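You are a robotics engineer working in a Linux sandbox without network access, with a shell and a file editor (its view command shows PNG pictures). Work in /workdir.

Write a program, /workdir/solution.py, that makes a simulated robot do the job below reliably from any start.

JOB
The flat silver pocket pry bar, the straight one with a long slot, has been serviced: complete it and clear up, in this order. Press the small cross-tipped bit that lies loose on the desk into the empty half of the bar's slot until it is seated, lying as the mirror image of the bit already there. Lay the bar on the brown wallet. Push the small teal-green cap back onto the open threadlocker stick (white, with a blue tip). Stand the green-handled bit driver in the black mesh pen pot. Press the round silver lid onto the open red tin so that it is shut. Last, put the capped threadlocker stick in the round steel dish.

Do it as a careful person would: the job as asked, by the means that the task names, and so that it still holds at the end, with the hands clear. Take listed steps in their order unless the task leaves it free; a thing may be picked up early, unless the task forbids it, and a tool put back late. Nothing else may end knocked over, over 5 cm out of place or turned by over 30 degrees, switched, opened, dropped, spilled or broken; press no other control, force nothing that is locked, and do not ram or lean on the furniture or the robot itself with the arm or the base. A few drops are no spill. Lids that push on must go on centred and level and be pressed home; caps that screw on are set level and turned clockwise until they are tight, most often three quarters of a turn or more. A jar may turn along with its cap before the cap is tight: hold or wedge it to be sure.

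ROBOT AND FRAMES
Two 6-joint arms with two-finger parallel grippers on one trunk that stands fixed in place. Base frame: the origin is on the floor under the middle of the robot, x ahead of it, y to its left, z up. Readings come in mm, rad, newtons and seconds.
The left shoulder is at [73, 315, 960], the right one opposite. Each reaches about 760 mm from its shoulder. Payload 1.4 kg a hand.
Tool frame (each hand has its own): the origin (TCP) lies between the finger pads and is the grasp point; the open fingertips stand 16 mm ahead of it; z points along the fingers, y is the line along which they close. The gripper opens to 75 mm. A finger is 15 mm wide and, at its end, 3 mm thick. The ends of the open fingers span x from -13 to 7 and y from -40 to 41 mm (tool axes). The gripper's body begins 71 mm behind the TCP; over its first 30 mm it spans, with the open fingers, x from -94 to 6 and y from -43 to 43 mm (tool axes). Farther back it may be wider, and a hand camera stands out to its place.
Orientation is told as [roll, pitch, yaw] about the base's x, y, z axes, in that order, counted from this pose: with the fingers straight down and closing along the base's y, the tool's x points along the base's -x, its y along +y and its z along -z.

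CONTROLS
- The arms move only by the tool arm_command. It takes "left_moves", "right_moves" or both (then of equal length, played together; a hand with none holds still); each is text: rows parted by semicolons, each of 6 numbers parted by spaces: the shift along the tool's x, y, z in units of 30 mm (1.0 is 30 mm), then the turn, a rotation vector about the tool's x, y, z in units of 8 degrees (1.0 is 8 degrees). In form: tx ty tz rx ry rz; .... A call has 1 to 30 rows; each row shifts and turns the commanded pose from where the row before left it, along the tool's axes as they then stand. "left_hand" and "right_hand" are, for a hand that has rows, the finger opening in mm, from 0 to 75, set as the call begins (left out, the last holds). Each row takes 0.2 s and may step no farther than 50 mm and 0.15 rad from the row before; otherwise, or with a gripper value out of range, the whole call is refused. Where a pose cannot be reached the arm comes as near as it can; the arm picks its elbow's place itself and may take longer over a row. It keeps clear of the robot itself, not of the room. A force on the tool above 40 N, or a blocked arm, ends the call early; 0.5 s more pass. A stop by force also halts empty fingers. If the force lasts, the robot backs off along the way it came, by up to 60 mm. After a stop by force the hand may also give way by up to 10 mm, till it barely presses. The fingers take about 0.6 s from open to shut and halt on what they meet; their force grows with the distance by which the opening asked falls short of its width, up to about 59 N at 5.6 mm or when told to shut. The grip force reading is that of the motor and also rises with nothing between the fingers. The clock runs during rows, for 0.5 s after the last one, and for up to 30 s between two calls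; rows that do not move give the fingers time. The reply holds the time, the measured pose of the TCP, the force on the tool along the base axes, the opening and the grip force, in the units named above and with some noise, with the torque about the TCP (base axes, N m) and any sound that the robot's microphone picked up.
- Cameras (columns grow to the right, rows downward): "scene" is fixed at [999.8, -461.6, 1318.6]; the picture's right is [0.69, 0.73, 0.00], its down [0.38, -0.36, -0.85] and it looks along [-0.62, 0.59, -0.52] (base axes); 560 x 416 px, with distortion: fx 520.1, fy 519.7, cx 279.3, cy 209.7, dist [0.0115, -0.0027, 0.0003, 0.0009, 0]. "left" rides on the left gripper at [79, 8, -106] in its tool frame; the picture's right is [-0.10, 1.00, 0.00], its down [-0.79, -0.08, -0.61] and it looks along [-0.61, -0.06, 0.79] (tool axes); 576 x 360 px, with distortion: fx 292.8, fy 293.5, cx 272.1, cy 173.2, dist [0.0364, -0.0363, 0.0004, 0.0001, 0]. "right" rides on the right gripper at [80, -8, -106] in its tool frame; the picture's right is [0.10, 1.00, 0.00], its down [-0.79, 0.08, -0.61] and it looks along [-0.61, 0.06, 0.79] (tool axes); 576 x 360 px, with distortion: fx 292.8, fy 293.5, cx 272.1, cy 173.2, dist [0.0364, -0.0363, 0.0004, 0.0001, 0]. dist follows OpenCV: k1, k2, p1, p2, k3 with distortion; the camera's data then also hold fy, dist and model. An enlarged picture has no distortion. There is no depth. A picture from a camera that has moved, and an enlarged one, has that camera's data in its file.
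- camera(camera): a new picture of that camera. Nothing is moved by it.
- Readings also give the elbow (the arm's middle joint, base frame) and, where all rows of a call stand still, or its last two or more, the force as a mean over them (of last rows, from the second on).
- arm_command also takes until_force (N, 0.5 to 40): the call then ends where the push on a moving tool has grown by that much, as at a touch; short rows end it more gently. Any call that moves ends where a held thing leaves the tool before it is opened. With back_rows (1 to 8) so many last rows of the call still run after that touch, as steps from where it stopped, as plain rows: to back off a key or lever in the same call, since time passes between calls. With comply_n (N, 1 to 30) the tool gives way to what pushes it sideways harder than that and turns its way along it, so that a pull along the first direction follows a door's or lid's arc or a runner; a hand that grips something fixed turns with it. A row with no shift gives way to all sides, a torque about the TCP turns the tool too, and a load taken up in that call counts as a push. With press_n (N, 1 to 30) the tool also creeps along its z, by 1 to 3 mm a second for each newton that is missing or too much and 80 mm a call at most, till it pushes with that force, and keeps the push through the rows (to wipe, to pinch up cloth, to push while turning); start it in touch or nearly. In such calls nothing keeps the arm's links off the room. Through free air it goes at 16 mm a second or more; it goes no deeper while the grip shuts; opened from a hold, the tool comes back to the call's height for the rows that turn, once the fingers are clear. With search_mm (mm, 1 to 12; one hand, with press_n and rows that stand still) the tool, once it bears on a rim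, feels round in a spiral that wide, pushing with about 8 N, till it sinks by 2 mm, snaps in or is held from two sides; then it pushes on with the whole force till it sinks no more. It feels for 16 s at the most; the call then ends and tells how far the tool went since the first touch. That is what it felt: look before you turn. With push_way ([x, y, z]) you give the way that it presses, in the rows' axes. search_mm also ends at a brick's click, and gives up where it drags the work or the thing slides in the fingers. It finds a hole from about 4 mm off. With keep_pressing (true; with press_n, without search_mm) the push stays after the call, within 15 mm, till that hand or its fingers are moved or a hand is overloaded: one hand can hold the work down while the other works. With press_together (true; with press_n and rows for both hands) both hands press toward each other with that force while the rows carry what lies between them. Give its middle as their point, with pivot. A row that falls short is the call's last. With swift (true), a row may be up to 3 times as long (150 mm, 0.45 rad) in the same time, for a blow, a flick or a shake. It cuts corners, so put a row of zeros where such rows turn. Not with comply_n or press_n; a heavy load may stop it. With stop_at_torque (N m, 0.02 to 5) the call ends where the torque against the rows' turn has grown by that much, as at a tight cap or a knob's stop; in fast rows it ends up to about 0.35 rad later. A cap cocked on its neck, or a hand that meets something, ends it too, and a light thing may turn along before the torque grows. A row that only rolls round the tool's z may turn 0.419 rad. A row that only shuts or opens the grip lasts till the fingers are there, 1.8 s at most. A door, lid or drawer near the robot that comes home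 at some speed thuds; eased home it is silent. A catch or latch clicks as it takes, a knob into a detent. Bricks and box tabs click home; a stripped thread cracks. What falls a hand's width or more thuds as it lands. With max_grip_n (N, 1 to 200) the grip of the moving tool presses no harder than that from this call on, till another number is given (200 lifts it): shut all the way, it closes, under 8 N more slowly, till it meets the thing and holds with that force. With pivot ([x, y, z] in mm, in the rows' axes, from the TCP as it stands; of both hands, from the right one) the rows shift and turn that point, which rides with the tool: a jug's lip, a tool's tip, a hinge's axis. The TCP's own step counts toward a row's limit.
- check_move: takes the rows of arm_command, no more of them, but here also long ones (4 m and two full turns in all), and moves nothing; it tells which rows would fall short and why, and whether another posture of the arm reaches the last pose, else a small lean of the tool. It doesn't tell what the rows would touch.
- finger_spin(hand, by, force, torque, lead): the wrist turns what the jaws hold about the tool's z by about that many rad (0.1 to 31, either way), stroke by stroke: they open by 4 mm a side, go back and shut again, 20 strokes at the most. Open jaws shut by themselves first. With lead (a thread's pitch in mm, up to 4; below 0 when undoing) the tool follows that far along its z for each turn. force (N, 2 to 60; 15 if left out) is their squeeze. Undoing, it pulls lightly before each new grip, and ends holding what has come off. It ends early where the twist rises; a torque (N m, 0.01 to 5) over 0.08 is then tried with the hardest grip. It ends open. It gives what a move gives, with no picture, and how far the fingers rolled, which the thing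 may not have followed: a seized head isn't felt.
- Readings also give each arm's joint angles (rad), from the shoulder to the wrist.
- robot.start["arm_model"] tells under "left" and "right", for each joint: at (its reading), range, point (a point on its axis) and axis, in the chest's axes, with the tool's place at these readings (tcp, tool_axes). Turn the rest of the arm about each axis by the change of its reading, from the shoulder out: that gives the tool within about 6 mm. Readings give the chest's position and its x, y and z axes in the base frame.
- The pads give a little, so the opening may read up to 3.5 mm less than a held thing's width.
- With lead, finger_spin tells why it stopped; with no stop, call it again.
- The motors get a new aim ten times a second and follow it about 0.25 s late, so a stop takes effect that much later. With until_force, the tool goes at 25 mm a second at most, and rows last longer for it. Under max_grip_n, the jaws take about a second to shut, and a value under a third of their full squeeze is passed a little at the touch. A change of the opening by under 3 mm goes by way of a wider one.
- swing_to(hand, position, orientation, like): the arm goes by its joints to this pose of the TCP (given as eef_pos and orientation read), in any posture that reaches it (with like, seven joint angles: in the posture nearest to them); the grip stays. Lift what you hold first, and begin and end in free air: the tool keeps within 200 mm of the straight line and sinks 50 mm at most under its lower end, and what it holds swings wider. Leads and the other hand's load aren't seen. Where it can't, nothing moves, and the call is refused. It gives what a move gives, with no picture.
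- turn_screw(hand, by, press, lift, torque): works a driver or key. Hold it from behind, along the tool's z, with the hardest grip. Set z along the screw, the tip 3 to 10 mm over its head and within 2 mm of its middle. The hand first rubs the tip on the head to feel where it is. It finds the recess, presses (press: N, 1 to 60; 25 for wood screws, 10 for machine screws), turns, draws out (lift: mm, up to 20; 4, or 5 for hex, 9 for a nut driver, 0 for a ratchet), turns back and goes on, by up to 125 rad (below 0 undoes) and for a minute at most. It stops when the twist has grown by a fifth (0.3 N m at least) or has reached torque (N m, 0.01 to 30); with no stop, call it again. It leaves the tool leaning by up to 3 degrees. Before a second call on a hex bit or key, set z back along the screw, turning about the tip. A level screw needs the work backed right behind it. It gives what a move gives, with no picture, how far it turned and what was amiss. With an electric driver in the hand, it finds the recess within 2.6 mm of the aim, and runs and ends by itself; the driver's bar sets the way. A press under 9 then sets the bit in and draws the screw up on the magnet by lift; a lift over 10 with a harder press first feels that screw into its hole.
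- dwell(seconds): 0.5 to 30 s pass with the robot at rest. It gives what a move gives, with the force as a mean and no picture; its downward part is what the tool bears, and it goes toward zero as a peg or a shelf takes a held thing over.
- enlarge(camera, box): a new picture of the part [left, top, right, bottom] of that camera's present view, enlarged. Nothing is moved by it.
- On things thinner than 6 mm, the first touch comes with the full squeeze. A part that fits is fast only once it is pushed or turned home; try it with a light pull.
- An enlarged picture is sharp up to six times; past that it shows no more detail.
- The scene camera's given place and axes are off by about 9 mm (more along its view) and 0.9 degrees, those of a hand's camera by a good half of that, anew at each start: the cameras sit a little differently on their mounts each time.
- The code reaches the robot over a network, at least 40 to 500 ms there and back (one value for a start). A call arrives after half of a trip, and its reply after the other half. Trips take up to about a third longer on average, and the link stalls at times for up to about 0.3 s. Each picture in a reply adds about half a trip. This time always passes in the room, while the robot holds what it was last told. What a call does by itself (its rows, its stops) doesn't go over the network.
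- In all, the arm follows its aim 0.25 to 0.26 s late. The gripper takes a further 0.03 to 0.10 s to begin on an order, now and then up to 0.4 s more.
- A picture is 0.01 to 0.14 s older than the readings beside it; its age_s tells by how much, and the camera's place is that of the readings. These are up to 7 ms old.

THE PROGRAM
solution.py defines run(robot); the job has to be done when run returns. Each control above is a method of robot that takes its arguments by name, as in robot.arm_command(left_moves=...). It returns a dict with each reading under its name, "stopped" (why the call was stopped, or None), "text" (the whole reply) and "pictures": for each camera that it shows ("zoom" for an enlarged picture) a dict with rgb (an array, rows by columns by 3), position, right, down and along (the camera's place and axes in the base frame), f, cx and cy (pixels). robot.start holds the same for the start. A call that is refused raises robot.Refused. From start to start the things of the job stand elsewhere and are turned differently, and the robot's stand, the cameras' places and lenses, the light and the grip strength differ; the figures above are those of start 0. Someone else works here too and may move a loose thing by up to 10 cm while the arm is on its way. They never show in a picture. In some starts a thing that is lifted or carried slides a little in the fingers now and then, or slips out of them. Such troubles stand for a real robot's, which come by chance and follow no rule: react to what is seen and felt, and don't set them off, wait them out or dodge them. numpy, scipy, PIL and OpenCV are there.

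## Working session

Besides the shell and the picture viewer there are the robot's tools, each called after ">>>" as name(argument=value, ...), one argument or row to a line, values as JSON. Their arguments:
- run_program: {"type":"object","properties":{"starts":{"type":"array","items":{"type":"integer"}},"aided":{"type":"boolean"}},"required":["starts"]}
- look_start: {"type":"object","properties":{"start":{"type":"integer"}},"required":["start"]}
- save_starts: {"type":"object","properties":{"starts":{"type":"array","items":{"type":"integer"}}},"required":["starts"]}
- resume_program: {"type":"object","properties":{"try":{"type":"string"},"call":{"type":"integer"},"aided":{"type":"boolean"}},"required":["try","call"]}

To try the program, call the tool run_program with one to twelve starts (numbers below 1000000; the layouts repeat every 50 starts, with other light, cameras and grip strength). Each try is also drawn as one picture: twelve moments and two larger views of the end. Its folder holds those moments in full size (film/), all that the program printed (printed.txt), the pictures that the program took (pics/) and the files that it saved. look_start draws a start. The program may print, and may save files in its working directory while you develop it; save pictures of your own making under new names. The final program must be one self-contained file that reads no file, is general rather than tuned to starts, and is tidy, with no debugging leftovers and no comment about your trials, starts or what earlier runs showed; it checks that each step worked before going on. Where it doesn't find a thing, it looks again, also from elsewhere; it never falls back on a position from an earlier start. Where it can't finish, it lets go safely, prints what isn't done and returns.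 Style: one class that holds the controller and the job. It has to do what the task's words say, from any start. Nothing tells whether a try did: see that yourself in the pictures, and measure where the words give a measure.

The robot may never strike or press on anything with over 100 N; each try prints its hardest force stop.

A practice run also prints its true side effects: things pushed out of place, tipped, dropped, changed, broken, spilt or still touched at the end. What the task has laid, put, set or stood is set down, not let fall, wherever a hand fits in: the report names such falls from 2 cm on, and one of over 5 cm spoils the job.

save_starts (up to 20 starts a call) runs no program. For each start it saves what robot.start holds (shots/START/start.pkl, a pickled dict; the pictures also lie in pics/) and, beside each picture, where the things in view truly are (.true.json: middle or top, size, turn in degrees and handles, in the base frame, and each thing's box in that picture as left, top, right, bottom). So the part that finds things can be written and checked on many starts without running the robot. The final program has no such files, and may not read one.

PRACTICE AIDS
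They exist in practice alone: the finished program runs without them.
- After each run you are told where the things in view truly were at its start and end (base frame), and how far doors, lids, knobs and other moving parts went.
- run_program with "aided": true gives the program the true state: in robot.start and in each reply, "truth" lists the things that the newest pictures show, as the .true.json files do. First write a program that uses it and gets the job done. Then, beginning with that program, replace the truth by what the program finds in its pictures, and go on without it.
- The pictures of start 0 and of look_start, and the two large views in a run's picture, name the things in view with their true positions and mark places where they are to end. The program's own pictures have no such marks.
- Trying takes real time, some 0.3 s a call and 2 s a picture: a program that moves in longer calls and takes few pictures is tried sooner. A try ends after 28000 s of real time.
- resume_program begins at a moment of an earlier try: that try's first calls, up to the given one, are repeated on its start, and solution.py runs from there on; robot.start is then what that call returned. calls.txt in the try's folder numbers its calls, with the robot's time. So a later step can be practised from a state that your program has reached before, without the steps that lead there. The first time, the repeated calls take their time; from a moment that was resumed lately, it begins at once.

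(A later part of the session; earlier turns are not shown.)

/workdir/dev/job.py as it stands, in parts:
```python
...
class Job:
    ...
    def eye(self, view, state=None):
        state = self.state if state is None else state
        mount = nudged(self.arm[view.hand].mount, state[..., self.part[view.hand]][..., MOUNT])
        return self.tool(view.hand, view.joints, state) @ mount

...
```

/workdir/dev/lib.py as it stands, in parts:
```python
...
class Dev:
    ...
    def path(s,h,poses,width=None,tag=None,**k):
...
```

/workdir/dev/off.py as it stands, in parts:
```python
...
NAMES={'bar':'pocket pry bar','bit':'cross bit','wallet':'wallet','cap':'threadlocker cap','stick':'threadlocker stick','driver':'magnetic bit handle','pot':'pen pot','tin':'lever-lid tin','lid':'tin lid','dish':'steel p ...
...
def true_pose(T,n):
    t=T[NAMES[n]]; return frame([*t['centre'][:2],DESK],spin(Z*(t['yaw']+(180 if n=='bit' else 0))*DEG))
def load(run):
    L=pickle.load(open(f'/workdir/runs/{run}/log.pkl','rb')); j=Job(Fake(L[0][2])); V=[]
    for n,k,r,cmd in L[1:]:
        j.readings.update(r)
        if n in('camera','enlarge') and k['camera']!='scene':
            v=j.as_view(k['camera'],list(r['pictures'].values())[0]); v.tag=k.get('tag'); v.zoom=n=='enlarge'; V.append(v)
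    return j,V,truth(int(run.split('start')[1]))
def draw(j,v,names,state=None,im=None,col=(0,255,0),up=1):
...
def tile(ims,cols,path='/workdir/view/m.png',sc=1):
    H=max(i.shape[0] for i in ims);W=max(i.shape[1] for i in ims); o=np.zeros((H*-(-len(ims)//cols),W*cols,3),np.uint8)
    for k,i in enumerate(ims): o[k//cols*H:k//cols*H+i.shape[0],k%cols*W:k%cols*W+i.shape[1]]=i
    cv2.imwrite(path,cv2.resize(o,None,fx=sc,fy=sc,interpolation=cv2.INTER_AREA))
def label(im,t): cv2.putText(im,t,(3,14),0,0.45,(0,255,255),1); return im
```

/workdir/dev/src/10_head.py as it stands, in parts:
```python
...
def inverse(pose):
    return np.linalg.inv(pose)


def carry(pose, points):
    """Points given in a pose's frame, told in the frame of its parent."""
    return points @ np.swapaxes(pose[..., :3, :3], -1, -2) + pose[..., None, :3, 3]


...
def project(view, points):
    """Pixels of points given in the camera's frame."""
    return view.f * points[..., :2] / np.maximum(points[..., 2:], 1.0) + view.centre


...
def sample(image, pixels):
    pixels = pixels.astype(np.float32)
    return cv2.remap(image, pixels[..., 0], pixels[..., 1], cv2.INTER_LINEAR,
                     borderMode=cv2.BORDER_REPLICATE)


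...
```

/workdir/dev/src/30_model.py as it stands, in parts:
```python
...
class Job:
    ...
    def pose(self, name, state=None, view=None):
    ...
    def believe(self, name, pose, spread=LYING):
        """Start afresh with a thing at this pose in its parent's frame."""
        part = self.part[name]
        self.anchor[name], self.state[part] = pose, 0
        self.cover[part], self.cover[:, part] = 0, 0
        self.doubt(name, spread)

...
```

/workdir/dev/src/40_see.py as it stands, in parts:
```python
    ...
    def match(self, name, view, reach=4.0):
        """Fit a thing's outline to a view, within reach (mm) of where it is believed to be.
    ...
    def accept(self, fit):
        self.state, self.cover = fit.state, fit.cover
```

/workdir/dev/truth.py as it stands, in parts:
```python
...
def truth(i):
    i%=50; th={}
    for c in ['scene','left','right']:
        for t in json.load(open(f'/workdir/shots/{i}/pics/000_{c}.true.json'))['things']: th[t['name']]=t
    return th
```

```bash
cd /workdir; cat dev/src/40_see.py dev/off.py dev/t1.py dev/build.py dev/lib.py dev/truth.py dev/tile.py
```

```text
    # ------------------------------------------------------------ fitting outlines

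    def as_view(self, hand, picture):
        """A hand camera's picture without distortion, with the arm's posture at the time."""
        image, f, centre = picture["rgb"], picture["f"], np.array([picture["cx"], picture["cy"]])
        if "dist" in picture:
            lens, plain = (np.array([[f, 0, centre[0]], [0, fy, centre[1]], [0, 0, 1]])
                           for fy in (picture["fy"], f))
            maps = cv2.initUndistortRectifyMap(lens, np.array(picture["dist"], float), None, plain,
                                               image.shape[1::-1], cv2.CV_32FC1)
            image = cv2.remap(image, *maps, cv2.INTER_CUBIC, borderMode=cv2.BORDER_REPLICATE)
        joints = self.solve(hand, self.camera_pose(picture) @ inverse(self.arm[hand].mount))[0]
        return SimpleNamespace(hand=hand, joints=joints, width=self.width(hand), f=f, centre=centre,
                               size=np.array(image.shape[1::-1]), rgb=image,
                               tones=np.sqrt(image.astype(np.float32) + 4), fields={})

    def shape_of(self, name, view):
        if name == "fingers":
            return shape([finger(side, view.width)[0] for side in (-1, 1)])
        return SHAPES[name]

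    def blockers(self, name, view, state):
        """The bodies that may stand in front of a thing, each with its pose."""
        tool = self.tool(view.hand, view.joints, state)
        parts = [part for side in (-1, 1) for part in finger(side, view.width)[name == "fingers":]]
        bodies = [(solid(part), tool) for part in parts + [PALM]]
        return bodies + [(body, self.pose(other, state, view))
                         for other in self.anchor if other != name for body in SHAPES[other].solids]

    def outline(self, name, view, state, pose=None):
        """Points on the edges of a thing that the view should show, and the edges' directions."""
        form, eye = self.shape_of(name, view), self.eye(view, state)
        pose = self.pose(name, state, view) if pose is None else pose
        seen = inverse(eye) @ pose
        lines = list(form.lines)
        for body in form.solids:
            hull = cv2.convexHull(project(view, carry(seen, body.points)).astype(np.float32),
                                  returnPoints=False)[:, 0]
            lines.append(body.points[np.r_[hull, hull[0]]])
        ways = [np.r_[0, np.cumsum(norm(np.diff(project(view, carry(seen, line)), axis=0)))]
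                for line in lines]
        spacing = np.clip(sum(way[-1] for way in ways) / 220, 2.0, 9.0)
        points, directions = [], []
        for line, way in zip(lines, ways):
            marks = np.arange(spacing / 2, way[-1], spacing)
            points.append(np.transpose([np.interp(marks, way, values) for values in line.T]))
            directions.append(np.diff(line, axis=0)[np.searchsorted(way, marks) - 1])
        points, directions = np.vstack(points), np.vstack(directions)
        pixels = project(view, carry(seen, points))
        shown = np.all((pixels > 4) & (pixels < view.size - 5), 1) & (carry(seen, points)[:, 2] > 30)
        bodies = [(body, pose, -0.3) for body in form.solids]
        bodies += [(body, where, 1.0) for body, where in self.blockers(name, view, state)]
        for body, where, margin in bodies:
            back = inverse(where)
            shown[shown] = ~hidden_by(body, (back @ eye)[:3, 3], carry(back @ pose, points[shown]), margin)
        return points[shown], directions[shown] / norm(directions[shown])[:, None], shown.mean()

    @staticmethod
    def traced(view, seen, points, directions):
        """Pixels and normals of an outline."""
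        pixels = project(view, carry(seen, points))
        along = project(view, carry(seen, points + 0.05 * directions)) - pixels
        return pixels, along[:, ::-1] * [-1, 1] / np.maximum(norm(along), 1e-9)[:, None]

    def slide_outline(self, view, pixels, normals, reach, scales):
        """Shift and scale an outline to where the edges agree best with it."""
        shrink = int(np.clip(np.ceil(reach / 24), 1, max(1, np.ptp(pixels, axis=0).max() // 50)))
        if shrink not in view.fields:
            view.fields[shrink] = edge_field(view.tones, 0.5 + 0.6 * shrink)
        steps = np.arange(-(reach // shrink), reach // shrink + 1) * shrink
        shifts = np.transpose(combinations(steps, steps))
        shifts, best = shifts[norm(shifts) <= reach], (-np.inf, pixels)
        for scale in scales:
            scaled = pixels.mean(0) + scale * (pixels - pixels.mean(0))
            scores = np.einsum("snk,nk->s", sample(view.fields[shrink], scaled + shifts[:, None]),
                               doubled(normals)) / len(pixels)
            if scores.max() > best[0]:
                best = scores.max(), scaled + shifts[scores.argmax()]
        return best

    @staticmethod
    def nearest_edges(view, pixels, normals, reach):
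        """How far along its normal the edge lies from each pixel, and how clear it is (0 to 1)."""
        offsets = np.arange(-10, 10.01, 0.25)
        across = pixels[:, None] + offsets[:, None] * normals[:, None]
        along = normals[:, None, ::-1] * [-1, 1] * min(view.f / 500, 2.0)
        profile = sum(sample(view.tones, across + k * along) for k in range(-2, 3)) / 5
        profile = cv2.GaussianBlur(profile, (15, 1), 2.5)
        slope = norm(np.gradient(profile, axis=1)) * 4
        peaks = (slope >= np.roll(slope, 1, 1)) & (slope > np.roll(slope, -1, 1))
        clear = slope ** 2 / (slope ** 2 + (2 * np.median(slope) + 0.03) ** 2)
        best = (peaks * np.sqrt(slope) * clear * np.exp(-0.5 * (offsets / reach) ** 2)).argmax(1)
        return offsets[best], clear[np.arange(len(best)), best]

    def match(self, name, view, reach=4.0):
        """Fit a thing's outline to a view, within reach (mm) of where it is believed to be.

        Gives the filter's state as this would leave it, the share of the outline that lies on
        edges, and the surprise at the result; None if too little of the thing is in view.
        """
        def seen_at(states):
            return inverse(self.eye(view, states)) @ self.pose(name, states, view)

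        def weigh(rows, misses, weights):
            facts = rows.T @ (weights[:, None] * rows)
            gain = self.cover @ slopes.T @ np.linalg.inv(np.eye(6) + facts @ spread)
            pull = rows.T @ (weights * misses) + facts @ slopes @ (state - self.state)
            return self.state + gain @ pull, gain @ facts @ slopes

        self.visit(view.hand, view.joints)
        state = self.state
        seen, slopes = self.linearise(seen_at, state)
        spread = slopes @ self.cover @ slopes.T
        points, directions, share = self.outline(name, view, state)
        if len(points) < 12 or share < 0.12:
            return None
        depth = carry(seen, points)[:, 2].mean()
        pixels, normals = self.traced(view, seen, points, directions)
        blur = min(np.sqrt(spread[2, 2]) / depth, 0.04)
        scales = 1 + blur * np.arange(-2, 3) if blur * np.ptp(pixels, axis=0).max() > 2 else [1]
        goal = self.slide_outline(view, pixels, normals, max(reach * view.f / depth, 2), scales)[1]
        for search in (0, 0, 3.5, 2.5, 2.0, 1.5):
            if search in (3.5, 2.0):
                points, directions, share = self.outline(name, view, state)
                if len(points) < 12:
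                    return None
            pixels, normals = self.traced(view, seen, points, directions)
            rows = pixel_motion(view, carry(seen, points), seen[:3, 3])
            trust = 24 / max(len(points), 24) / (0.4 ** 2 + (0.12 * view.f / depth) ** 2)
            if search:
                misses, clear = self.nearest_edges(view, pixels, normals, search)
                rows, left = np.einsum("nk,nkj->nj", normals, rows), misses
                for _ in range(3):
                    new, used = weigh(rows, misses, trust * clear / (1 + (2 * left / search) ** 2) ** 2)
                    left = misses - rows @ slopes @ (new - state)
            else:
                new, used = weigh(rows.reshape(-1, 6), (goal - pixels).ravel(), np.full(goal.size, trust / 4))
            state = new
            seen, slopes = self.linearise(seen_at, state)
            spread = slopes @ self.cover @ slopes.T
        moved = slopes @ (state - self.state)
        cover = self.cover - used @ self.cover
        return SimpleNamespace(state=state, cover=(cover + cover.T) / 2, share=share,
                               quality=np.mean(clear * (abs(left) < 0.7 + 0.1 * view.f / depth)),
                               surprise=moved @ np.linalg.solve(spread + 1e-12 * np.eye(6), moved))

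    def accept(self, fit):
        self.state, self.cover = fit.state, fit.cover

"""offline helpers"""
import sys; sys.path.insert(0,'/workdir/dev')
import build, pickle, numpy as np, cv2
import job; from job import *
from truth import truth
np.set_printoptions(precision=2,suppress=True,linewidth=200)
NAMES={'bar':'pocket pry bar','bit':'cross bit','wallet':'wallet','cap':'threadlocker cap','stick':'threadlocker stick','driver':'magnetic bit handle','pot':'pen pot','tin':'lever-lid tin','lid':'tin lid','dish':'steel parts dish'}
class Fake:
    def __init__(s,start): s.start=start
def true_pose(T,n):
    t=T[NAMES[n]]; return frame([*t['centre'][:2],DESK],spin(Z*(t['yaw']+(180 if n=='bit' else 0))*DEG))
def load(run):
    L=pickle.load(open(f'/workdir/runs/{run}/log.pkl','rb')); j=Job(Fake(L[0][2])); V=[]
    for n,k,r,cmd in L[1:]:
        j.readings.update(r)
        if n in('camera','enlarge') and k['camera']!='scene':
            v=j.as_view(k['camera'],list(r['pictures'].values())[0]); v.tag=k.get('tag'); v.zoom=n=='enlarge'; V.append(v)
    return j,V,truth(int(run.split('start')[1]))
def draw(j,v,names,state=None,im=None,col=(0,255,0),up=1):
    state=j.state if state is None else state
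    if im is None: im=cv2.resize(v.rgb[:,:,::-1].copy(),None,fx=up,fy=up,interpolation=cv2.INTER_CUBIC)
    for n in names:
        p,d,s=j.outline(n,v,state)
        if len(p):
            u=project(v,carry(inverse(j.eye(v,state))@j.pose(n,state,v),p))
            for a in (u+0.5)*up-0.5: cv2.circle(im,(int(a[0]*16),int(a[1]*16)),10,col,-1,cv2.LINE_AA,4)
    return im
def tile(ims,cols,path='/workdir/view/m.png',sc=1):
    H=max(i.shape[0] for i in ims);W=max(i.shape[1] for i in ims); o=np.zeros((H*-(-len(ims)//cols),W*cols,3),np.uint8)
    for k,i in enumerate(ims): o[k//cols*H:k//cols*H+i.shape[0],k%cols*W:k%cols*W+i.shape[1]]=i
    cv2.imwrite(path,cv2.resize(o,None,fx=sc,fy=sc,interpolation=cv2.INTER_AREA))
def label(im,t): cv2.putText(im,t,(3,14),0,0.45,(0,255,255),1); return im
from off import *
import time
j,V,T=load('005_start5')
for h in HANDS:
    q=j.arm[h].at+np.random.uniform(-.4,.4,(1000,6)); t=time.time(); q2,room=j.solve(h,j.forward(h,q)); print(np.abs(q2-q).max(0),time.time()-t)
    print(j.gravity_torques(h,q[0]), change_from(j.tool(h,j.joints_for(h,j.forward(h,q[:1]))[0]),j.forward(h,q[:1])))
for n in NAMES: j.believe(n,true_pose(T,n),np.r_[.3,.3,.1,.003,.003,.006])
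ims=[]
inv={v:k for k,v in NAMES.items()}
for v in V:
    if not v.zoom:
        for n in ['wallet','lid','tin','stick','cap','dish','bar']:
            t=time.time(); f=j.match(n,v,15)
            if f and f.quality>.5 and f.share>.3 and f.surprise<30: j.accept(f)
    else:
        n=inv[v.tag]; t=time.time(); f=j.match(n,v,6)
        im=draw(j,v,[n],col=(0,0,255)); ims.append(label(draw(j,v,[n],f.state,im),'%s q%.2f s%.0f'%(n,f.quality,f.surprise)))
        if f.quality>.4 and f.surprise<30: j.accept(f)
print(time.time()-t)
for h in HANDS:
    e=j.state[j.part[h]]; print(e[OFFSET]/DEG,e[FOOT][:3],e[MOUNT][:3],e[MOUNT][3:]/DEG)
tile(ims,3,sc=0.95)
import glob
src=''.join(open(f).read() for f in sorted(glob.glob('/workdir/dev/src/*.py')))
open('/workdir/dev/job.py','w').write(src)
import numpy as np, cv2, pickle, time, os
from scipy.spatial.transform import Rotation as Rot
R0=np.diag([-1.,1,-1])
J=[0,1,3,4,5,6]
def rv(v): return Rot.from_rotvec(v).as_matrix()
def logR(R): return Rot.from_matrix(R).as_rotvec()
def rot(o): return Rot.from_euler('xyz',o).as_matrix()@R0
def unrot(R): return Rot.from_matrix(R@R0).as_euler('xyz')
def tool(yaw,tilt=0.0):
    """yaw about vertical (deg); tilt>0 points the fingers away from the camera side"""
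    return rv([0,0,np.radians(yaw)])@rv([0,-np.radians(tilt),0])@R0
def proj(p,X):
    d=np.array(X,float)-p['position']; z=d@p['along']
    x=(d@p['right'])/z; y=(d@p['down'])/z
    if 'dist' in p:
        k1,k2,p1,p2,_=p['dist']; r2=x*x+y*y; g=1+k1*r2+k2*r2*r2
        x,y=x*g+2*p1*x*y+p2*(r2+2*x*x),y*g+p1*(r2+2*y*y)+2*p2*x*y
    return np.stack([p['cx']+p['f']*x,p['cy']+p.get('fy',p['f'])*y],-1),z
class Kin:
    def __init__(s,start,hand):
        m=start['arm_model'][hand]
        s.at=np.array(m['at'])[J]; s.rng=np.array(m['range'])[J]
        s.pt=np.array(m['point'])[J]+[0,0,960.]; s.ax=np.array(m['axis'])[J]; s.ax/=np.linalg.norm(s.ax,axis=1)[:,None]
        s.tcp=np.array(m['tcp'])+[0,0,960.]; s.R=Rot.from_matrix(np.array(m['tool_axes']).T).as_matrix()
    def fk(s,q,full=False):
        R=np.eye(3);t=np.zeros(3);P=[];A=[]
        for i in range(6):
            P.append(R@s.pt[i]+t);A.append(R@s.ax[i])
            Ri=cv2.Rodrigues(s.ax[i]*(q[i]-s.at[i]))[0]
            t=R@(s.pt[i]-Ri@s.pt[i])+t;R=R@Ri
        p=R@s.tcp+t
        if full: return p,R@s.R,np.array(P),np.array(A)
        return p,R@s.R
    def jac(s,q):
        p,R,P,A=s.fk(q,True)
        return np.vstack([np.cross(A,p-P).T,A.T])
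    def ik(s,p,R,q=None):
        if q is None:
            q=np.array([0,0.8,1.3,0.9,1.57,0.]); d=np.array(p)-s.pt[0]; q[0]=np.arctan2(d[1],d[0])*s.ax[0][2]
        q=q.copy()
        for k in range(60):
            pp,RR,P,A=s.fk(q,True)
            e=np.r_[p-pp,200*cv2.Rodrigues(R@RR.T)[0].ravel()]
            if np.linalg.norm(e)<1e-3: break
            Jm=np.vstack([np.cross(A,pp-P).T,200*A.T])
            dq=np.linalg.solve(Jm.T@Jm+4*np.eye(6),Jm.T@e)
            dq*=min(1,0.4/np.abs(dq).max())
            q=np.clip(q+dq,s.rng[:,0],s.rng[:,1])
        return q,np.linalg.norm(e)
class Dev:
    def __init__(s,robot):
        s.r=robot; s.last=robot.start; s.log=[]
        s.kin={h:Kin(robot.start,h) for h in('left','right')}
        s.cmd={h:s.pose(h) for h in('left','right')}
        s.T={t['name']:t for t in robot.start.get('truth',[])}
        s.log.append(('start',{},{k:v for k,v in robot.start.items()},None))
    def pose(s,h): return np.array(s.last[h+'_eef_pos']),rot(s.last[h+'_orientation'])
    def q(s,h): return np.array(s.last[h+'_joint angles'])[J]
    def call(s,name,tag=None,**k):
        r=getattr(s.r,name)(**k)
        s.last={**s.last,**r}
        for t in r.get('truth',[]): s.T[t['name']]=t
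        s.log.append((name,dict(k,tag=tag),r,{h:(c[0].copy(),c[1].copy()) for h,c in s.cmd.items()}))
        return r
    def path(s,h,poses,width=None,tag=None,**k):
        rows=[];p0,Ra=s.cmd[h]
        for p,R in poses:
            t=np.round(Ra.T@(p-p0)/30,5); w=np.round(logR(Ra.T@R)/np.radians(8),5)
            rows.append(' '.join('%.5f'%v for v in np.r_[t,w])); p0=p0+Ra@t*30; Ra=Ra@rv(w*np.radians(8))
        s.cmd[h]=(p0,Ra)
        for i in range(0,len(rows),30):
            a={h+'_moves':';'.join(rows[i:i+30])}
            if width is not None: a[h+'_hand']=width
            r=s.call('arm_command',tag,**a,**k)
            if r['stopped']: print('STOP',r['stopped']); break
        return r
    def goto(s,h,p,R=None,step=30,hold=0,**k):
        p0,Ra=s.cmd[h]; p=np.array(p,float); R=Ra if R is None else R
        w=logR(Ra.T@R); n=int(max(1,np.ceil(np.linalg.norm(p-p0)/step),np.ceil(np.linalg.norm(w)/0.12)))
        return s.path(h,[(p0+(p-p0)*i/n,Ra@rv(w*i/n)) for i in range(1,n+1)]+[(p,R)]*hold,**k)
    def gojoint(s,h,p,R,**k):
        K=s.kin[h]; q0,_=K.ik(*s.cmd[h],s.q(h)); q1,e=K.ik(np.array(p,float),R,q0)
        if e>1: print('unreach',p,e)
        n=int(max(1,np.ceil(np.abs(q1-q0).sum()/0.12),np.ceil(np.linalg.norm(p-s.cmd[h][0])/30)))
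        return s.path(h,[K.fk(q0+(q1-q0)*i/n) for i in range(1,n+1)],**k)
    def grip(s,h,w,**k): return s.path(h,[s.cmd[h]],width=w,**k)
    def pic(s,c,tag=None): return s.call('camera',tag,camera=c)['pictures'][c]
    def zoom(s,c,box,tag=None): return s.call('enlarge',tag,camera=c,box=[int(b) for b in box])['pictures']['zoom']
    def save(s): pickle.dump(s.log,open('log.pkl','wb'))
import json
def truth(i):
    i%=50; th={}
    for c in ['scene','left','right']:
        for t in json.load(open(f'/workdir/shots/{i}/pics/000_{c}.true.json'))['things']: th[t['name']]=t
    return th
import sys,cv2,numpy as np
# tile.py cols scale files...
cols=int(sys.argv[1]);sc=float(sys.argv[2]);fs=sys.argv[3:]
ims=[cv2.imread(f) for f in fs]
ims=[cv2.resize(i,None,fx=sc,fy=sc,interpolation=cv2.INTER_AREA if sc<1 else cv2.INTER_CUBIC) for i in ims]
H=max(i.shape[0] for i in ims);W=max(i.shape[1] for i in ims)
rows=-(-len(ims)//cols)
o=np.zeros((H*rows,W*cols,3),np.uint8)
for k,(i,f) in enumerate(zip(ims,fs)):
    y,x=k//cols*H,k%cols*W
    o[y:y+i.shape[0],x:x+i.shape[1]]=i
    p=f.split('/')
    cv2.putText(o,((p[-3][-7:]+' ') if len(p)>2 and p[-2] in('pics','film') else '')+p[-1][:-4],(x+3,y+14),0,0.45,(0,255,255),1)
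cv2.imwrite('/workdir/view/m.png',o)
```

View /workdir/start0/pics/000_scene.png

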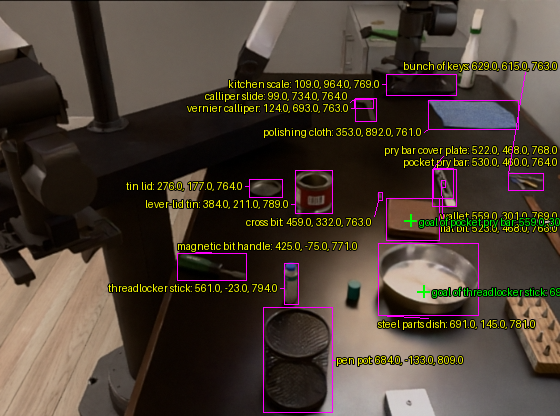

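```bash
cd /workdir; ls runs/005_start5 runs/005_start5/pics runs/004_start5/pics; cat dev/e2.py dev/e3.py dev/e4.py; python -c "
import sys; sys.path.insert(0,'dev')
from truth import truth
for k,v in truth(5).items(): print(v)
"
```

```text
runs/004_start5/pics:
000_left.json
000_left.png
000_right.json
000_right.png
000_scene.json
000_scene.png
002_left.json
002_left.png
004_left.json
004_left.png
005_zoom.json
005_zoom.png
007_left.json
007_left.png
008_zoom.json
008_zoom.png
011_left.json
011_left.png
012_zoom.json
012_zoom.png
014_left.json
014_left.png
017_left.json
017_left.png
018_zoom.json
018_zoom.png
021_left.json
021_left.png
022_zoom.json
022_zoom.png
024_left.json
024_left.png
025_zoom.json
025_zoom.png
028_left.json
028_left.png
029_zoom.json
029_zoom.png
032_left.json
032_left.png
033_zoom.json
033_zoom.png
036_left.json
036_left.png
037_zoom.json
037_zoom.png
040_left.json
040_left.png
041_zoom.json
041_zoom.png
043_left.json
043_left.png
044_zoom.json
044_zoom.png
047_left.json
047_left.png
048_zoom.json
048_zoom.png
050_left.json
050_left.png
051_zoom.json
051_zoom.png

runs/005_start5:
calls.txt
film
film.png
log.pkl
pics
printed.txt
solution.py

runs/005_start5/pics:
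000_left.json
000_left.png
000_right.json
000_right.png
000_scene.json
000_scene.png
003_left.json
003_left.png
004_zoom.json
004_zoom.png
007_left.json
007_left.png
008_zoom.json
008_zoom.png
010_left.json
010_left.png
011_zoom.json
011_zoom.png
014_left.json
014_left.png
015_zoom.json
015_zoom.png
017_left.json
017_left.png
019_zoom.json
019_zoom.png
021_left.json
021_left.png
022_zoom.json
022_zoom.png
025_left.json
025_left.png
026_zoom.json
026_zoom.png
029_left.json
029_left.png
030_zoom.json
030_zoom.png
035_right.json
035_right.png
036_zoom.json
036_zoom.png
038_right.json
038_right.png
039_zoom.json
039_zoom.png
042_right.json
042_right.png
043_zoom.json
043_zoom.png
045_right.json
045_right.png
046_zoom.json
046_zoom.png
049_right.json
049_right.png
050_zoom.json
050_zoom.png
053_right.json
053_right.png
054_zoom.json
054_zoom.png
056_right.json
056_right.png
057_zoom.json
057_zoom.png
from lib import *
def aim(d,h,X,yaw,tilt,dist,ray=(-0.38,0,0.925)):
    R=tool(yaw,tilt); cam=np.array(X)-R@np.array(ray)*dist
    p=cam-R@[79,8 if h=='left' else -8,-106]
    return p,R,d.kin[h].ik(p,R)[1]<1
def run(robot):
    d=Dev(robot)
    try:
        for h,names in (('left',['cross bit','tin lid','lever-lid tin','wallet']),('right',['threadlocker cap','threadlocker stick','magnetic bit handle','pen pot','steel parts dish'])):
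            home=d.cmd[h]
            d.goto(h,home[0]+[-30,0,70])
            for n in names:
                X=np.array(d.T[n]['centre']); b=d.kin[h].pt[0]
                yaw=np.degrees(np.arctan2(X[1]-b[1],X[0]-b[0]))
                for tilt,dist in ((0,290),(20,330)):
                    p,R,ok=aim(d,h,X,yaw,tilt,dist)
                    while p[2]<900: dist+=10; p,R,ok=aim(d,h,X,yaw,tilt,dist)
                    if not ok: print('skip',n,tilt); continue
                    d.gojoint(h,p,R)
                    pc=d.pic(h,n); c,z=proj(pc,X)
                    r=max(48,max(d.T[n]['size'])*0.5/z*293*1.6+25)
                    d.zoom(h,np.clip([c[0]-r,c[1]-r/1.6,c[0]+r,c[1]+r/1.6],0,[576,360,576,360]),n)
            d.gojoint(h,home[0]+[-30,0,70],home[1])
    finally: d.save()
from lib import *
def run(robot):
    d=Dev(robot); rng=np.random.default_rng(int(abs(robot.start['pictures']['scene']['position'][0])*10))
    try:
        for h,sg in (('left',1),('right',-1)):
            home=d.cmd[h]; b=d.kin[h].pt[0]
            d.goto(h,home[0]+[-30,0,70])
            n=0; poses=[]
            while len(poses)<18:
                az=-sg*rng.uniform(0,55); r=rng.uniform(220,520); z=rng.uniform(900,1060)
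                tilt=rng.uniform(-15,35); yaw=az+rng.choice([0,0,1,-1])*rng.uniform(20,90)
                p=np.array([b[0]+r*np.cos(np.radians(az)),b[1]+r*np.sin(np.radians(az)),z]); R=tool(yaw,tilt)
                view=R@[-0.45,0,0.89]; cam=p+R@[79,0,-106]; X=cam+view*(760-cam[2])/view[2]
                if np.linalg.norm(X[:2]-[500,40+60*sg])>170 or p[1]*sg<-60: continue
                q,e=d.kin[h].ik(p,R)
                if e<0.5 and np.all(q>d.kin[h].rng[:,0]+.05) and np.all(q<d.kin[h].rng[:,1]-.05): poses.append((q[5],p,R))
            for _,p,R in sorted(poses,key=lambda t:t[0]):
                d.gojoint(h,p,R); d.pic(h,'wide')
            d.gojoint(h,np.array([300,sg*380,950]),tool(sg*15,0))
    finally: d.save()
from lib import *
np.set_printoptions(precision=2,suppress=True,linewidth=200)
def run(robot):
    d=Dev(robot); f=open('out.txt','w')
    try:
        h='left'; K=d.kin[h]
        d.gojoint(h,np.array([420,250,880.]),tool(-45,5))
        qc,_=K.ik(*d.cmd[h],d.q(h)); q0=qc.copy()
        # all joints together: staircase
        for s in [0.3]*6+[-0.3]*12+[0.1]*16+[0,0,0]:
            qc=qc+np.radians(s)*np.array([1,1,-1,1,1,1])
            r=d.path(h,[K.fk(qc)])
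            q,_=K.ik(*d.pose(h),qc)
            print('%5.1f'%s,np.degrees(q-q0),np.degrees(qc-q),r['left_wrist_force'],file=f)
        h='right'; sc=robot.start['pictures']['scene']
        for yaw in (90,0):
            d.gojoint(h,np.array([520,-100,940.]),tool(yaw,0))
            for w in (75,0):
                d.grip(h,w)
                c,z=proj(sc,d.pose(h)[0]+[0,0,20])
                d.zoom('scene',[c[0]-47,c[1]-35,c[0]+47,c[1]+35])
        d.zoom('scene',[c[0]-150,c[1]-170,c[0]+150,c[1]+50])
    finally: d.save(); f.close()
{'name': 'pocket pry bar', 'centre': [412.0, 341.0, 764.0], 'size': [156.0, 18.0, 7.0], 'yaw': -47.0, 'tilt': 0, 'foot_top_z': [760.0, 767.0]}
{'name': 'wallet', 'centre': [491.0, 156.0, 769.0], 'size': [110.0, 92.0, 18.0], 'yaw': 43.0, 'tilt': 0, 'foot_top_z': [760.0, 778.0]}
{'name': 'threadlocker stick', 'centre': [431.0, -137.0, 794.0], 'size': [20.0, 20.0, 68.0], 'yaw': -91.0, 'tilt': 0, 'foot_top_z': [760.0, 828.0], 'box': [437, 115, 507, 178]}
{'name': 'magnetic bit handle', 'centre': [370.0, -69.0, 771.0], 'size': [122.0, 26.0, 23.0], 'yaw': 139.0, 'tilt': 0, 'foot_top_z': [760.0, 783.0], 'box': [491, 39, 588, 125]}
{'name': 'pen pot', 'centre': [606.0, -231.0, 809.0], 'size': [80.0, 80.0, 98.0], 'yaw': -53.0, 'tilt': 0, 'foot_top_z': [760.0, 858.0], 'box': [277, 226, 344, 326]}
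{'name': 'lever-lid tin', 'centre': [309.0, 84.0, 789.0], 'size': [75.0, 73.0, 58.0], 'yaw': 139.0, 'tilt': 0, 'foot_top_z': [760.0, 817.0]}
{'name': 'steel parts dish', 'centre': [591.0, 24.0, 781.0], 'size': [150.0, 146.0, 42.0], 'yaw': 42.0, 'tilt': 0, 'foot_top_z': [760.0, 802.0], 'box': [473, 221, 588, 317]}
{'name': 'tip-end screw', 'centre': [445.0, 305.0, 767.0], 'size': [7.0, 7.0, 9.0], 'yaw': -47.0, 'tilt': 0, 'foot_top_z': [763.0, 772.0]}
{'name': 'pry bar cover plate', 'centre': [403.0, 350.0, 768.0], 'size': [132.0, 18.0, 2.0], 'yaw': -47.0, 'tilt': 0, 'foot_top_z': [767.0, 770.0]}
{'name': 'flat bit', 'centre': [404.0, 349.0, 766.0], 'size': [25.0, 7.0, 6.0], 'yaw': -47.0, 'tilt': 0, 'foot_top_z': [762.0, 769.0]}
{'name': 'notch screw', 'centre': [387.0, 368.0, 767.0], 'size': [7.0, 7.0, 9.0], 'yaw': -47.0, 'tilt': 0, 'foot_top_z': [763.0, 772.0]}
{'name': 'socket-end screw', 'centre': [370.0, 386.0, 767.0], 'size': [7.0, 7.0, 9.0], 'yaw': -47.0, 'tilt': 0, 'foot_top_z': [763.0, 772.0]}
{'name': 'cross bit', 'centre': [341.0, 214.0, 763.0], 'size': [25.0, 7.0, 6.0], 'yaw': -45.0, 'tilt': 0, 'foot_top_z': [760.0, 766.0]}
{'name': 'tin lid', 'centre': [276.0, 177.0, 764.0], 'size': [70.0, 68.0, 7.0], 'yaw': -45.0, 'tilt': 0, 'foot_top_z': [760.0, 767.0]}
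{'name': 'threadlocker cap', 'centre': [503.0, -62.0, 772.0], 'size': [21.0, 20.0, 24.0], 'yaw': -45.0, 'tilt': 0, 'foot_top_z': [760.0, 784.0], 'box': [478, 186, 513, 216]}
{'name': 'wristwatch', 'centre': [743.0, 474.0, 765.0], 'size': [235.0, 40.0, 10.0], 'yaw': -48.0, 'tilt': 1, 'foot_top_z': [759.0, 771.0]}
```

```bash
cd /workdir; python dev/tile.py 3 0.9 runs/004_start5/pics/0{02_left,05_zoom,08_zoom,12_zoom,14_left,18_zoom,21_left,22_zoom,25_zoom,29_zoom,33_zoom,37_zoom}.png; cat dev/e1.py
```

```text
from lib import *
def run(robot):
    d=Dev(robot); h='left'
    try:
        bar=np.array(d.T['pocket pry bar']['centre'])
        for w in (40,20,8,0,75):
            d.grip(h,w); d.pic(h,f'w{w}')
            if w in(0,8,20): d.zoom(h,[224,95,320,155],f'w{w}')
        for yaw,tilt,dist in [(0,-37,230),(45,-37,200),(-45,-20,200),(45,0,200),(0,0,200),(-45,0,200),(90,0,200),(-90,0,200),(0,20,250),(0,0,350),(-45,0,350),(-45,20,350)]:
            R=tool(yaw,tilt)
            view=R@np.array([-0.38,0,0.925]); cam=bar-view*dist
            p=cam-R@[79,8,-106]
            q,e=d.kin[h].ik(p,R)
            print(yaw,tilt,dist,p.round(),q.round(2),round(e,1))
            if e>1 or p[2]<800: continue
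            d.gojoint(h,p,R)
            pc=d.pic(h,f'bar {yaw} {tilt}')
            c,z=proj(pc,bar)
            d.zoom(h,np.clip([c[0]-96,c[1]-60,c[0]+96,c[1]+60],0,[576,360,576,360]),'bar')
    finally: d.save()
```

View /workdir/view/m.png

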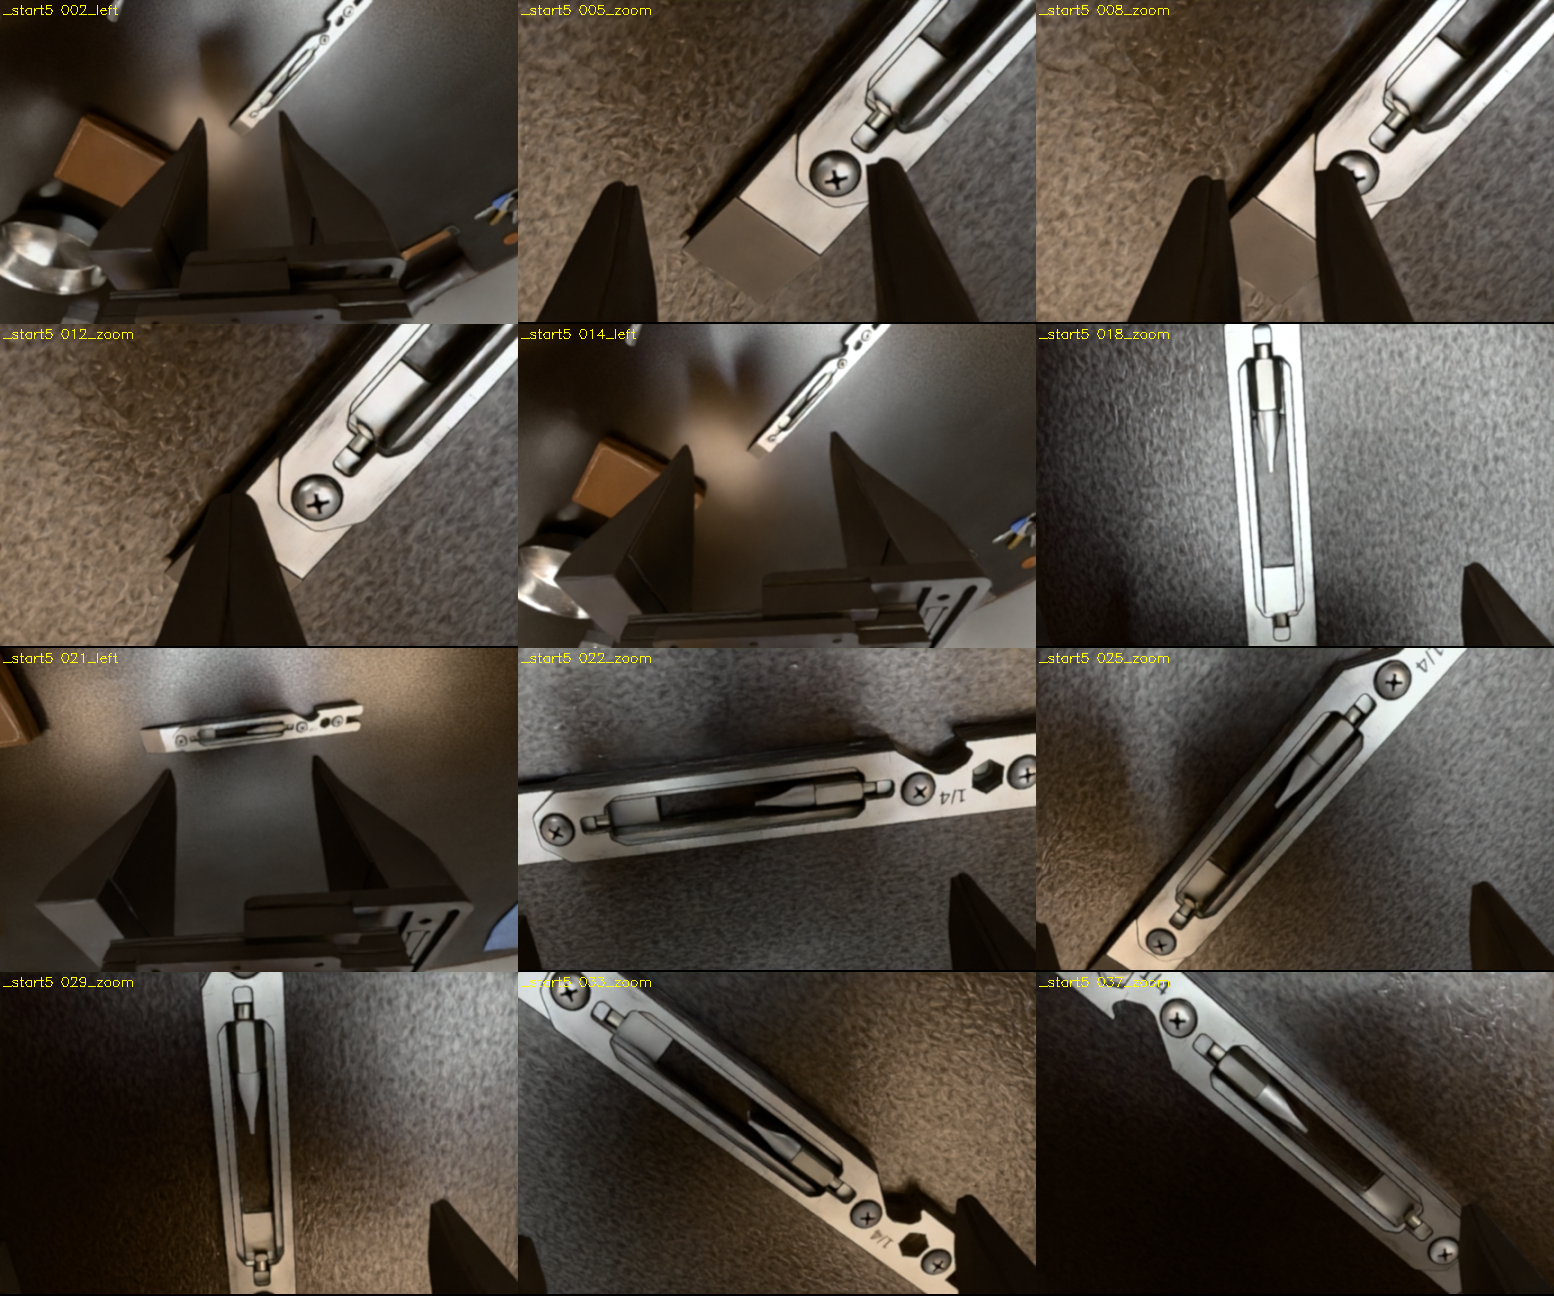

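```bash
cd /workdir/dev; cat > t2.py <<'E'
from off import *
j,V,T=load('004_start5')
for n in NAMES: j.believe(n,true_pose(T,n),np.r_[.3,.3,.1,.003,.003,.006])
ims=[];rect=[]
for v in V:
    if not v.zoom:
        for n in ['wallet','bar']:
            f=j.match(n,v,20)
            if f: print(n,v.tag,'%.2f %.2f %.1f'%(f.quality,f.share,f.surprise))
            if f and f.quality>.4 and f.share>.3 and f.surprise<30: j.accept(f)
    elif v.tag=='bar':
        n='bar'; f=j.match(n,v,6)
        ims.append(label(draw(j,v,[n],f.state),'%s q%.2f s%.0f'%(n,f.quality,f.surprise)))
        if f.quality>.3 and f.surprise<30: j.accept(f)
        seen=inverse(j.eye(v))@j.pose('bar')
        u,w=np.meshgrid(np.arange(-82,82,.1),np.arange(13,-13,-.1))
        im=sample(v.rgb[:,:,::-1],project(v,carry(seen,np.dstack([u,w,0*u+9.5])))).copy()
        for k in range(-80,81,10): cv2.line(im,((k+82)*10,0),((k+82)*10,15),(0,255,0)); cv2.putText(im,str(k),((k+82)*10+2,14),0,.4,(0,255,0))
        for k in range(-10,11,5): cv2.line(im,(0,(13-k)*10),(15,(13-k)*10),(0,255,0))
        label(im,'           '+str(inverse(seen)[:3,3].round()))
        rect.append(im)
tile(ims,3,sc=0.9); tile(rect[:6],1,'/workdir/view/m2.png',sc=1)
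E
python t2.py
```

```text
wallet w40 0.73 0.70 13.9
bar w40 0.34 0.96 20.1
wallet w20 0.76 0.81 0.7
bar w20 0.28 0.94 17.7
wallet w8 0.55 0.75 48.4
bar w8 0.19 0.95 5.8
wallet w0 0.50 0.81 35.2
bar w0 0.18 0.94 6.4
wallet w75 0.62 0.61 0.3
bar w75 0.21 1.00 20.5
bar bar -45 -20 0.54 0.81 20.2
bar bar 45 0 0.31 0.97 17.2
wallet bar 0 0 0.69 0.15 56.0
bar bar 0 0 0.26 1.00 57.9
bar bar -45 0 0.53 0.79 11.9
bar bar 90 0 0.13 0.75 202.0
wallet bar -90 0 0.43 0.30 58.5
bar bar -90 0 0.21 0.84 200.5
wallet bar 0 20 0.51 0.46 3.1
bar bar 0 20 0.25 1.00 73.1
wallet bar 0 0 0.12 0.49 57.2
bar bar 0 0 0.45 1.00 5.9
wallet bar -45 0 0.44 1.00 28.3
bar bar -45 0 0.61 1.00 0.3
wallet bar -45 20 0.50 1.00 24.3
bar bar -45 20 0.49 0.90 13.3
```

View /workdir/view/m2.png

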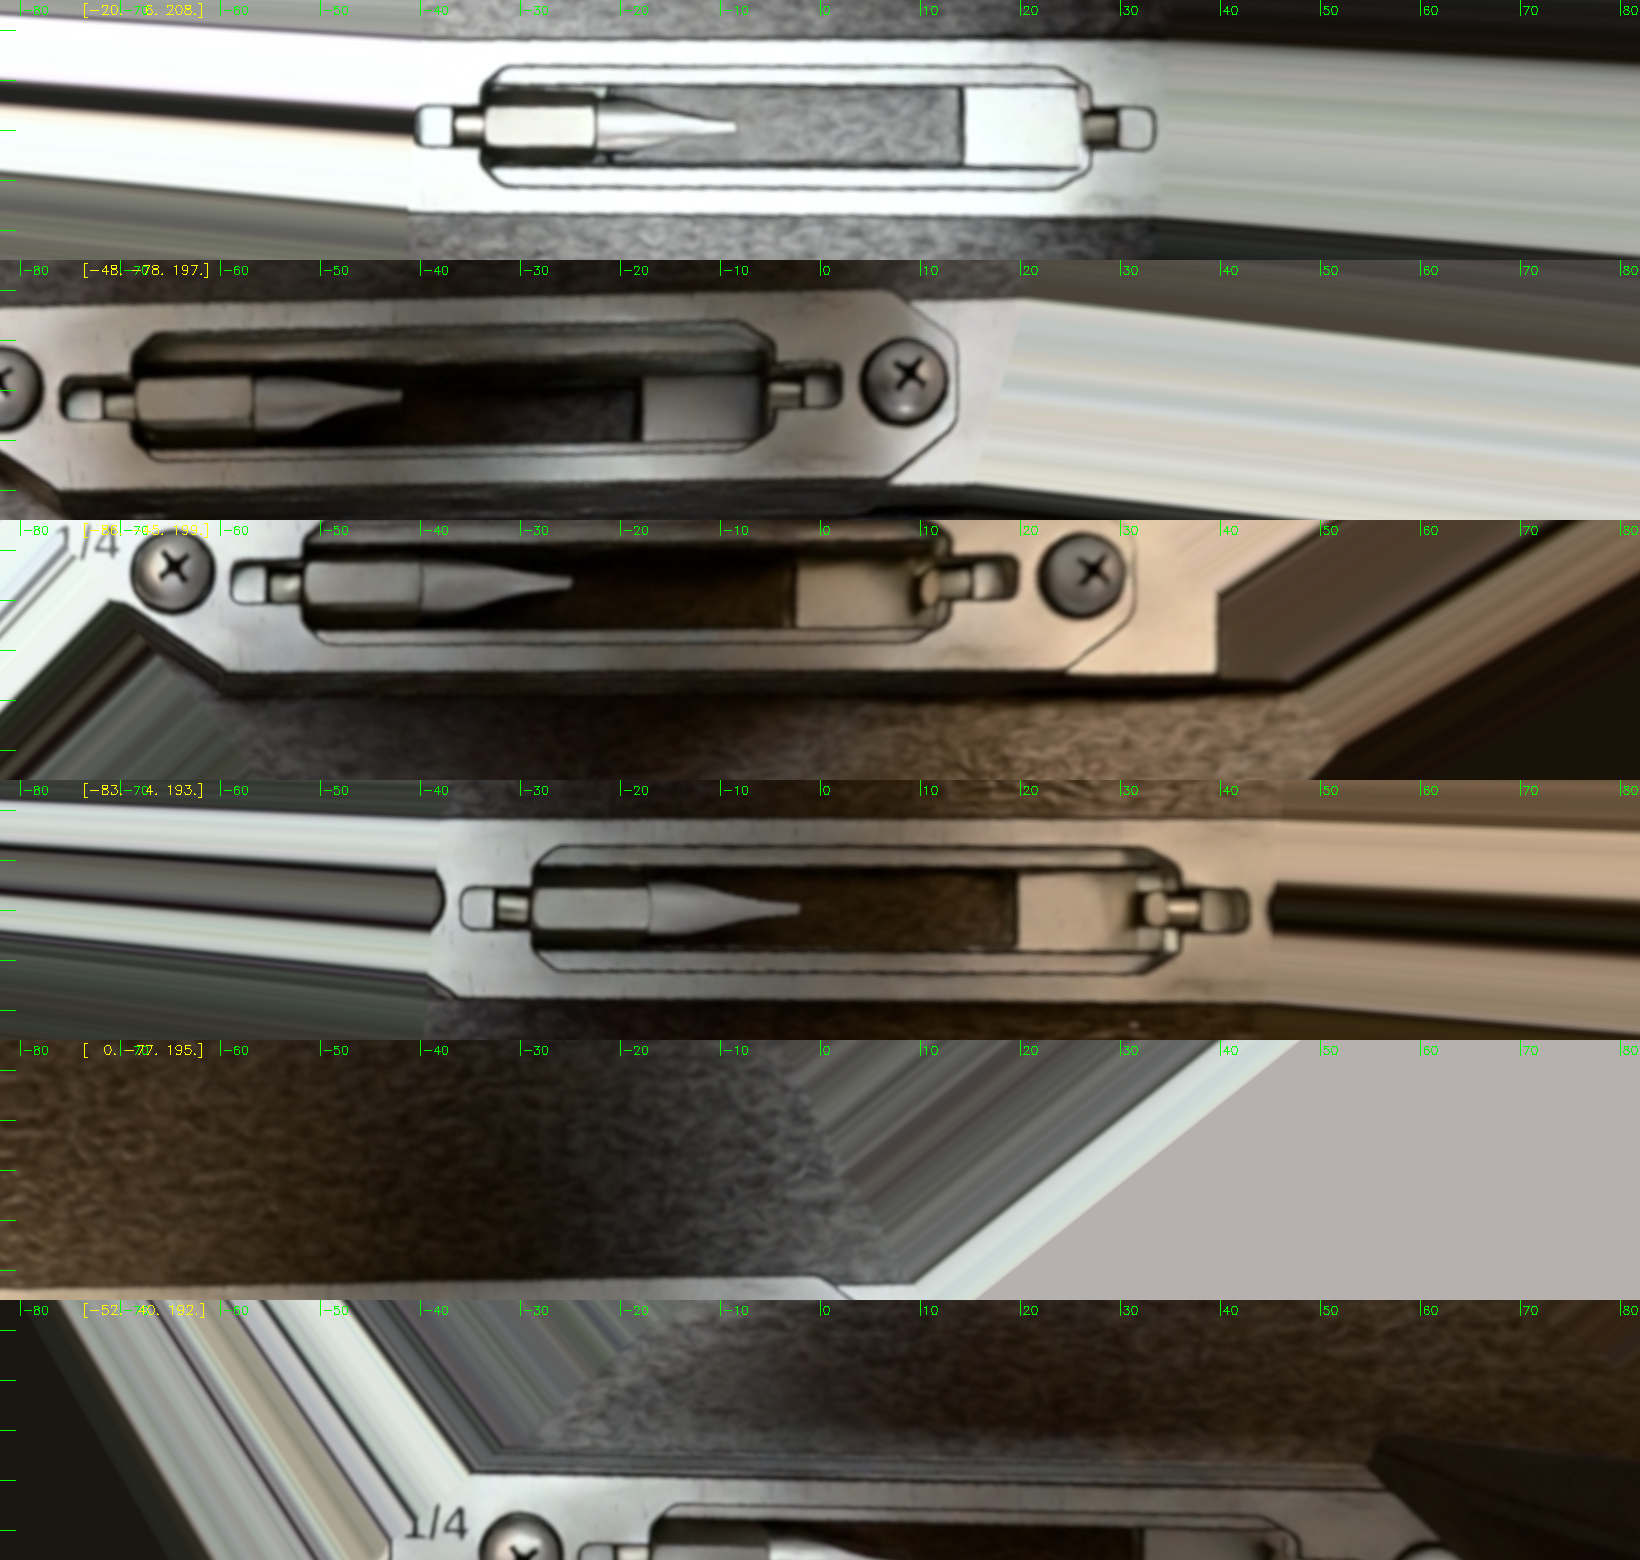

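```bash
cd /workdir; python dev/tile.py 2 1.4 runs/004_start5/pics/0{41_zoom,44_zoom,48_zoom,51_zoom}.png
```

```text
(no output)
```

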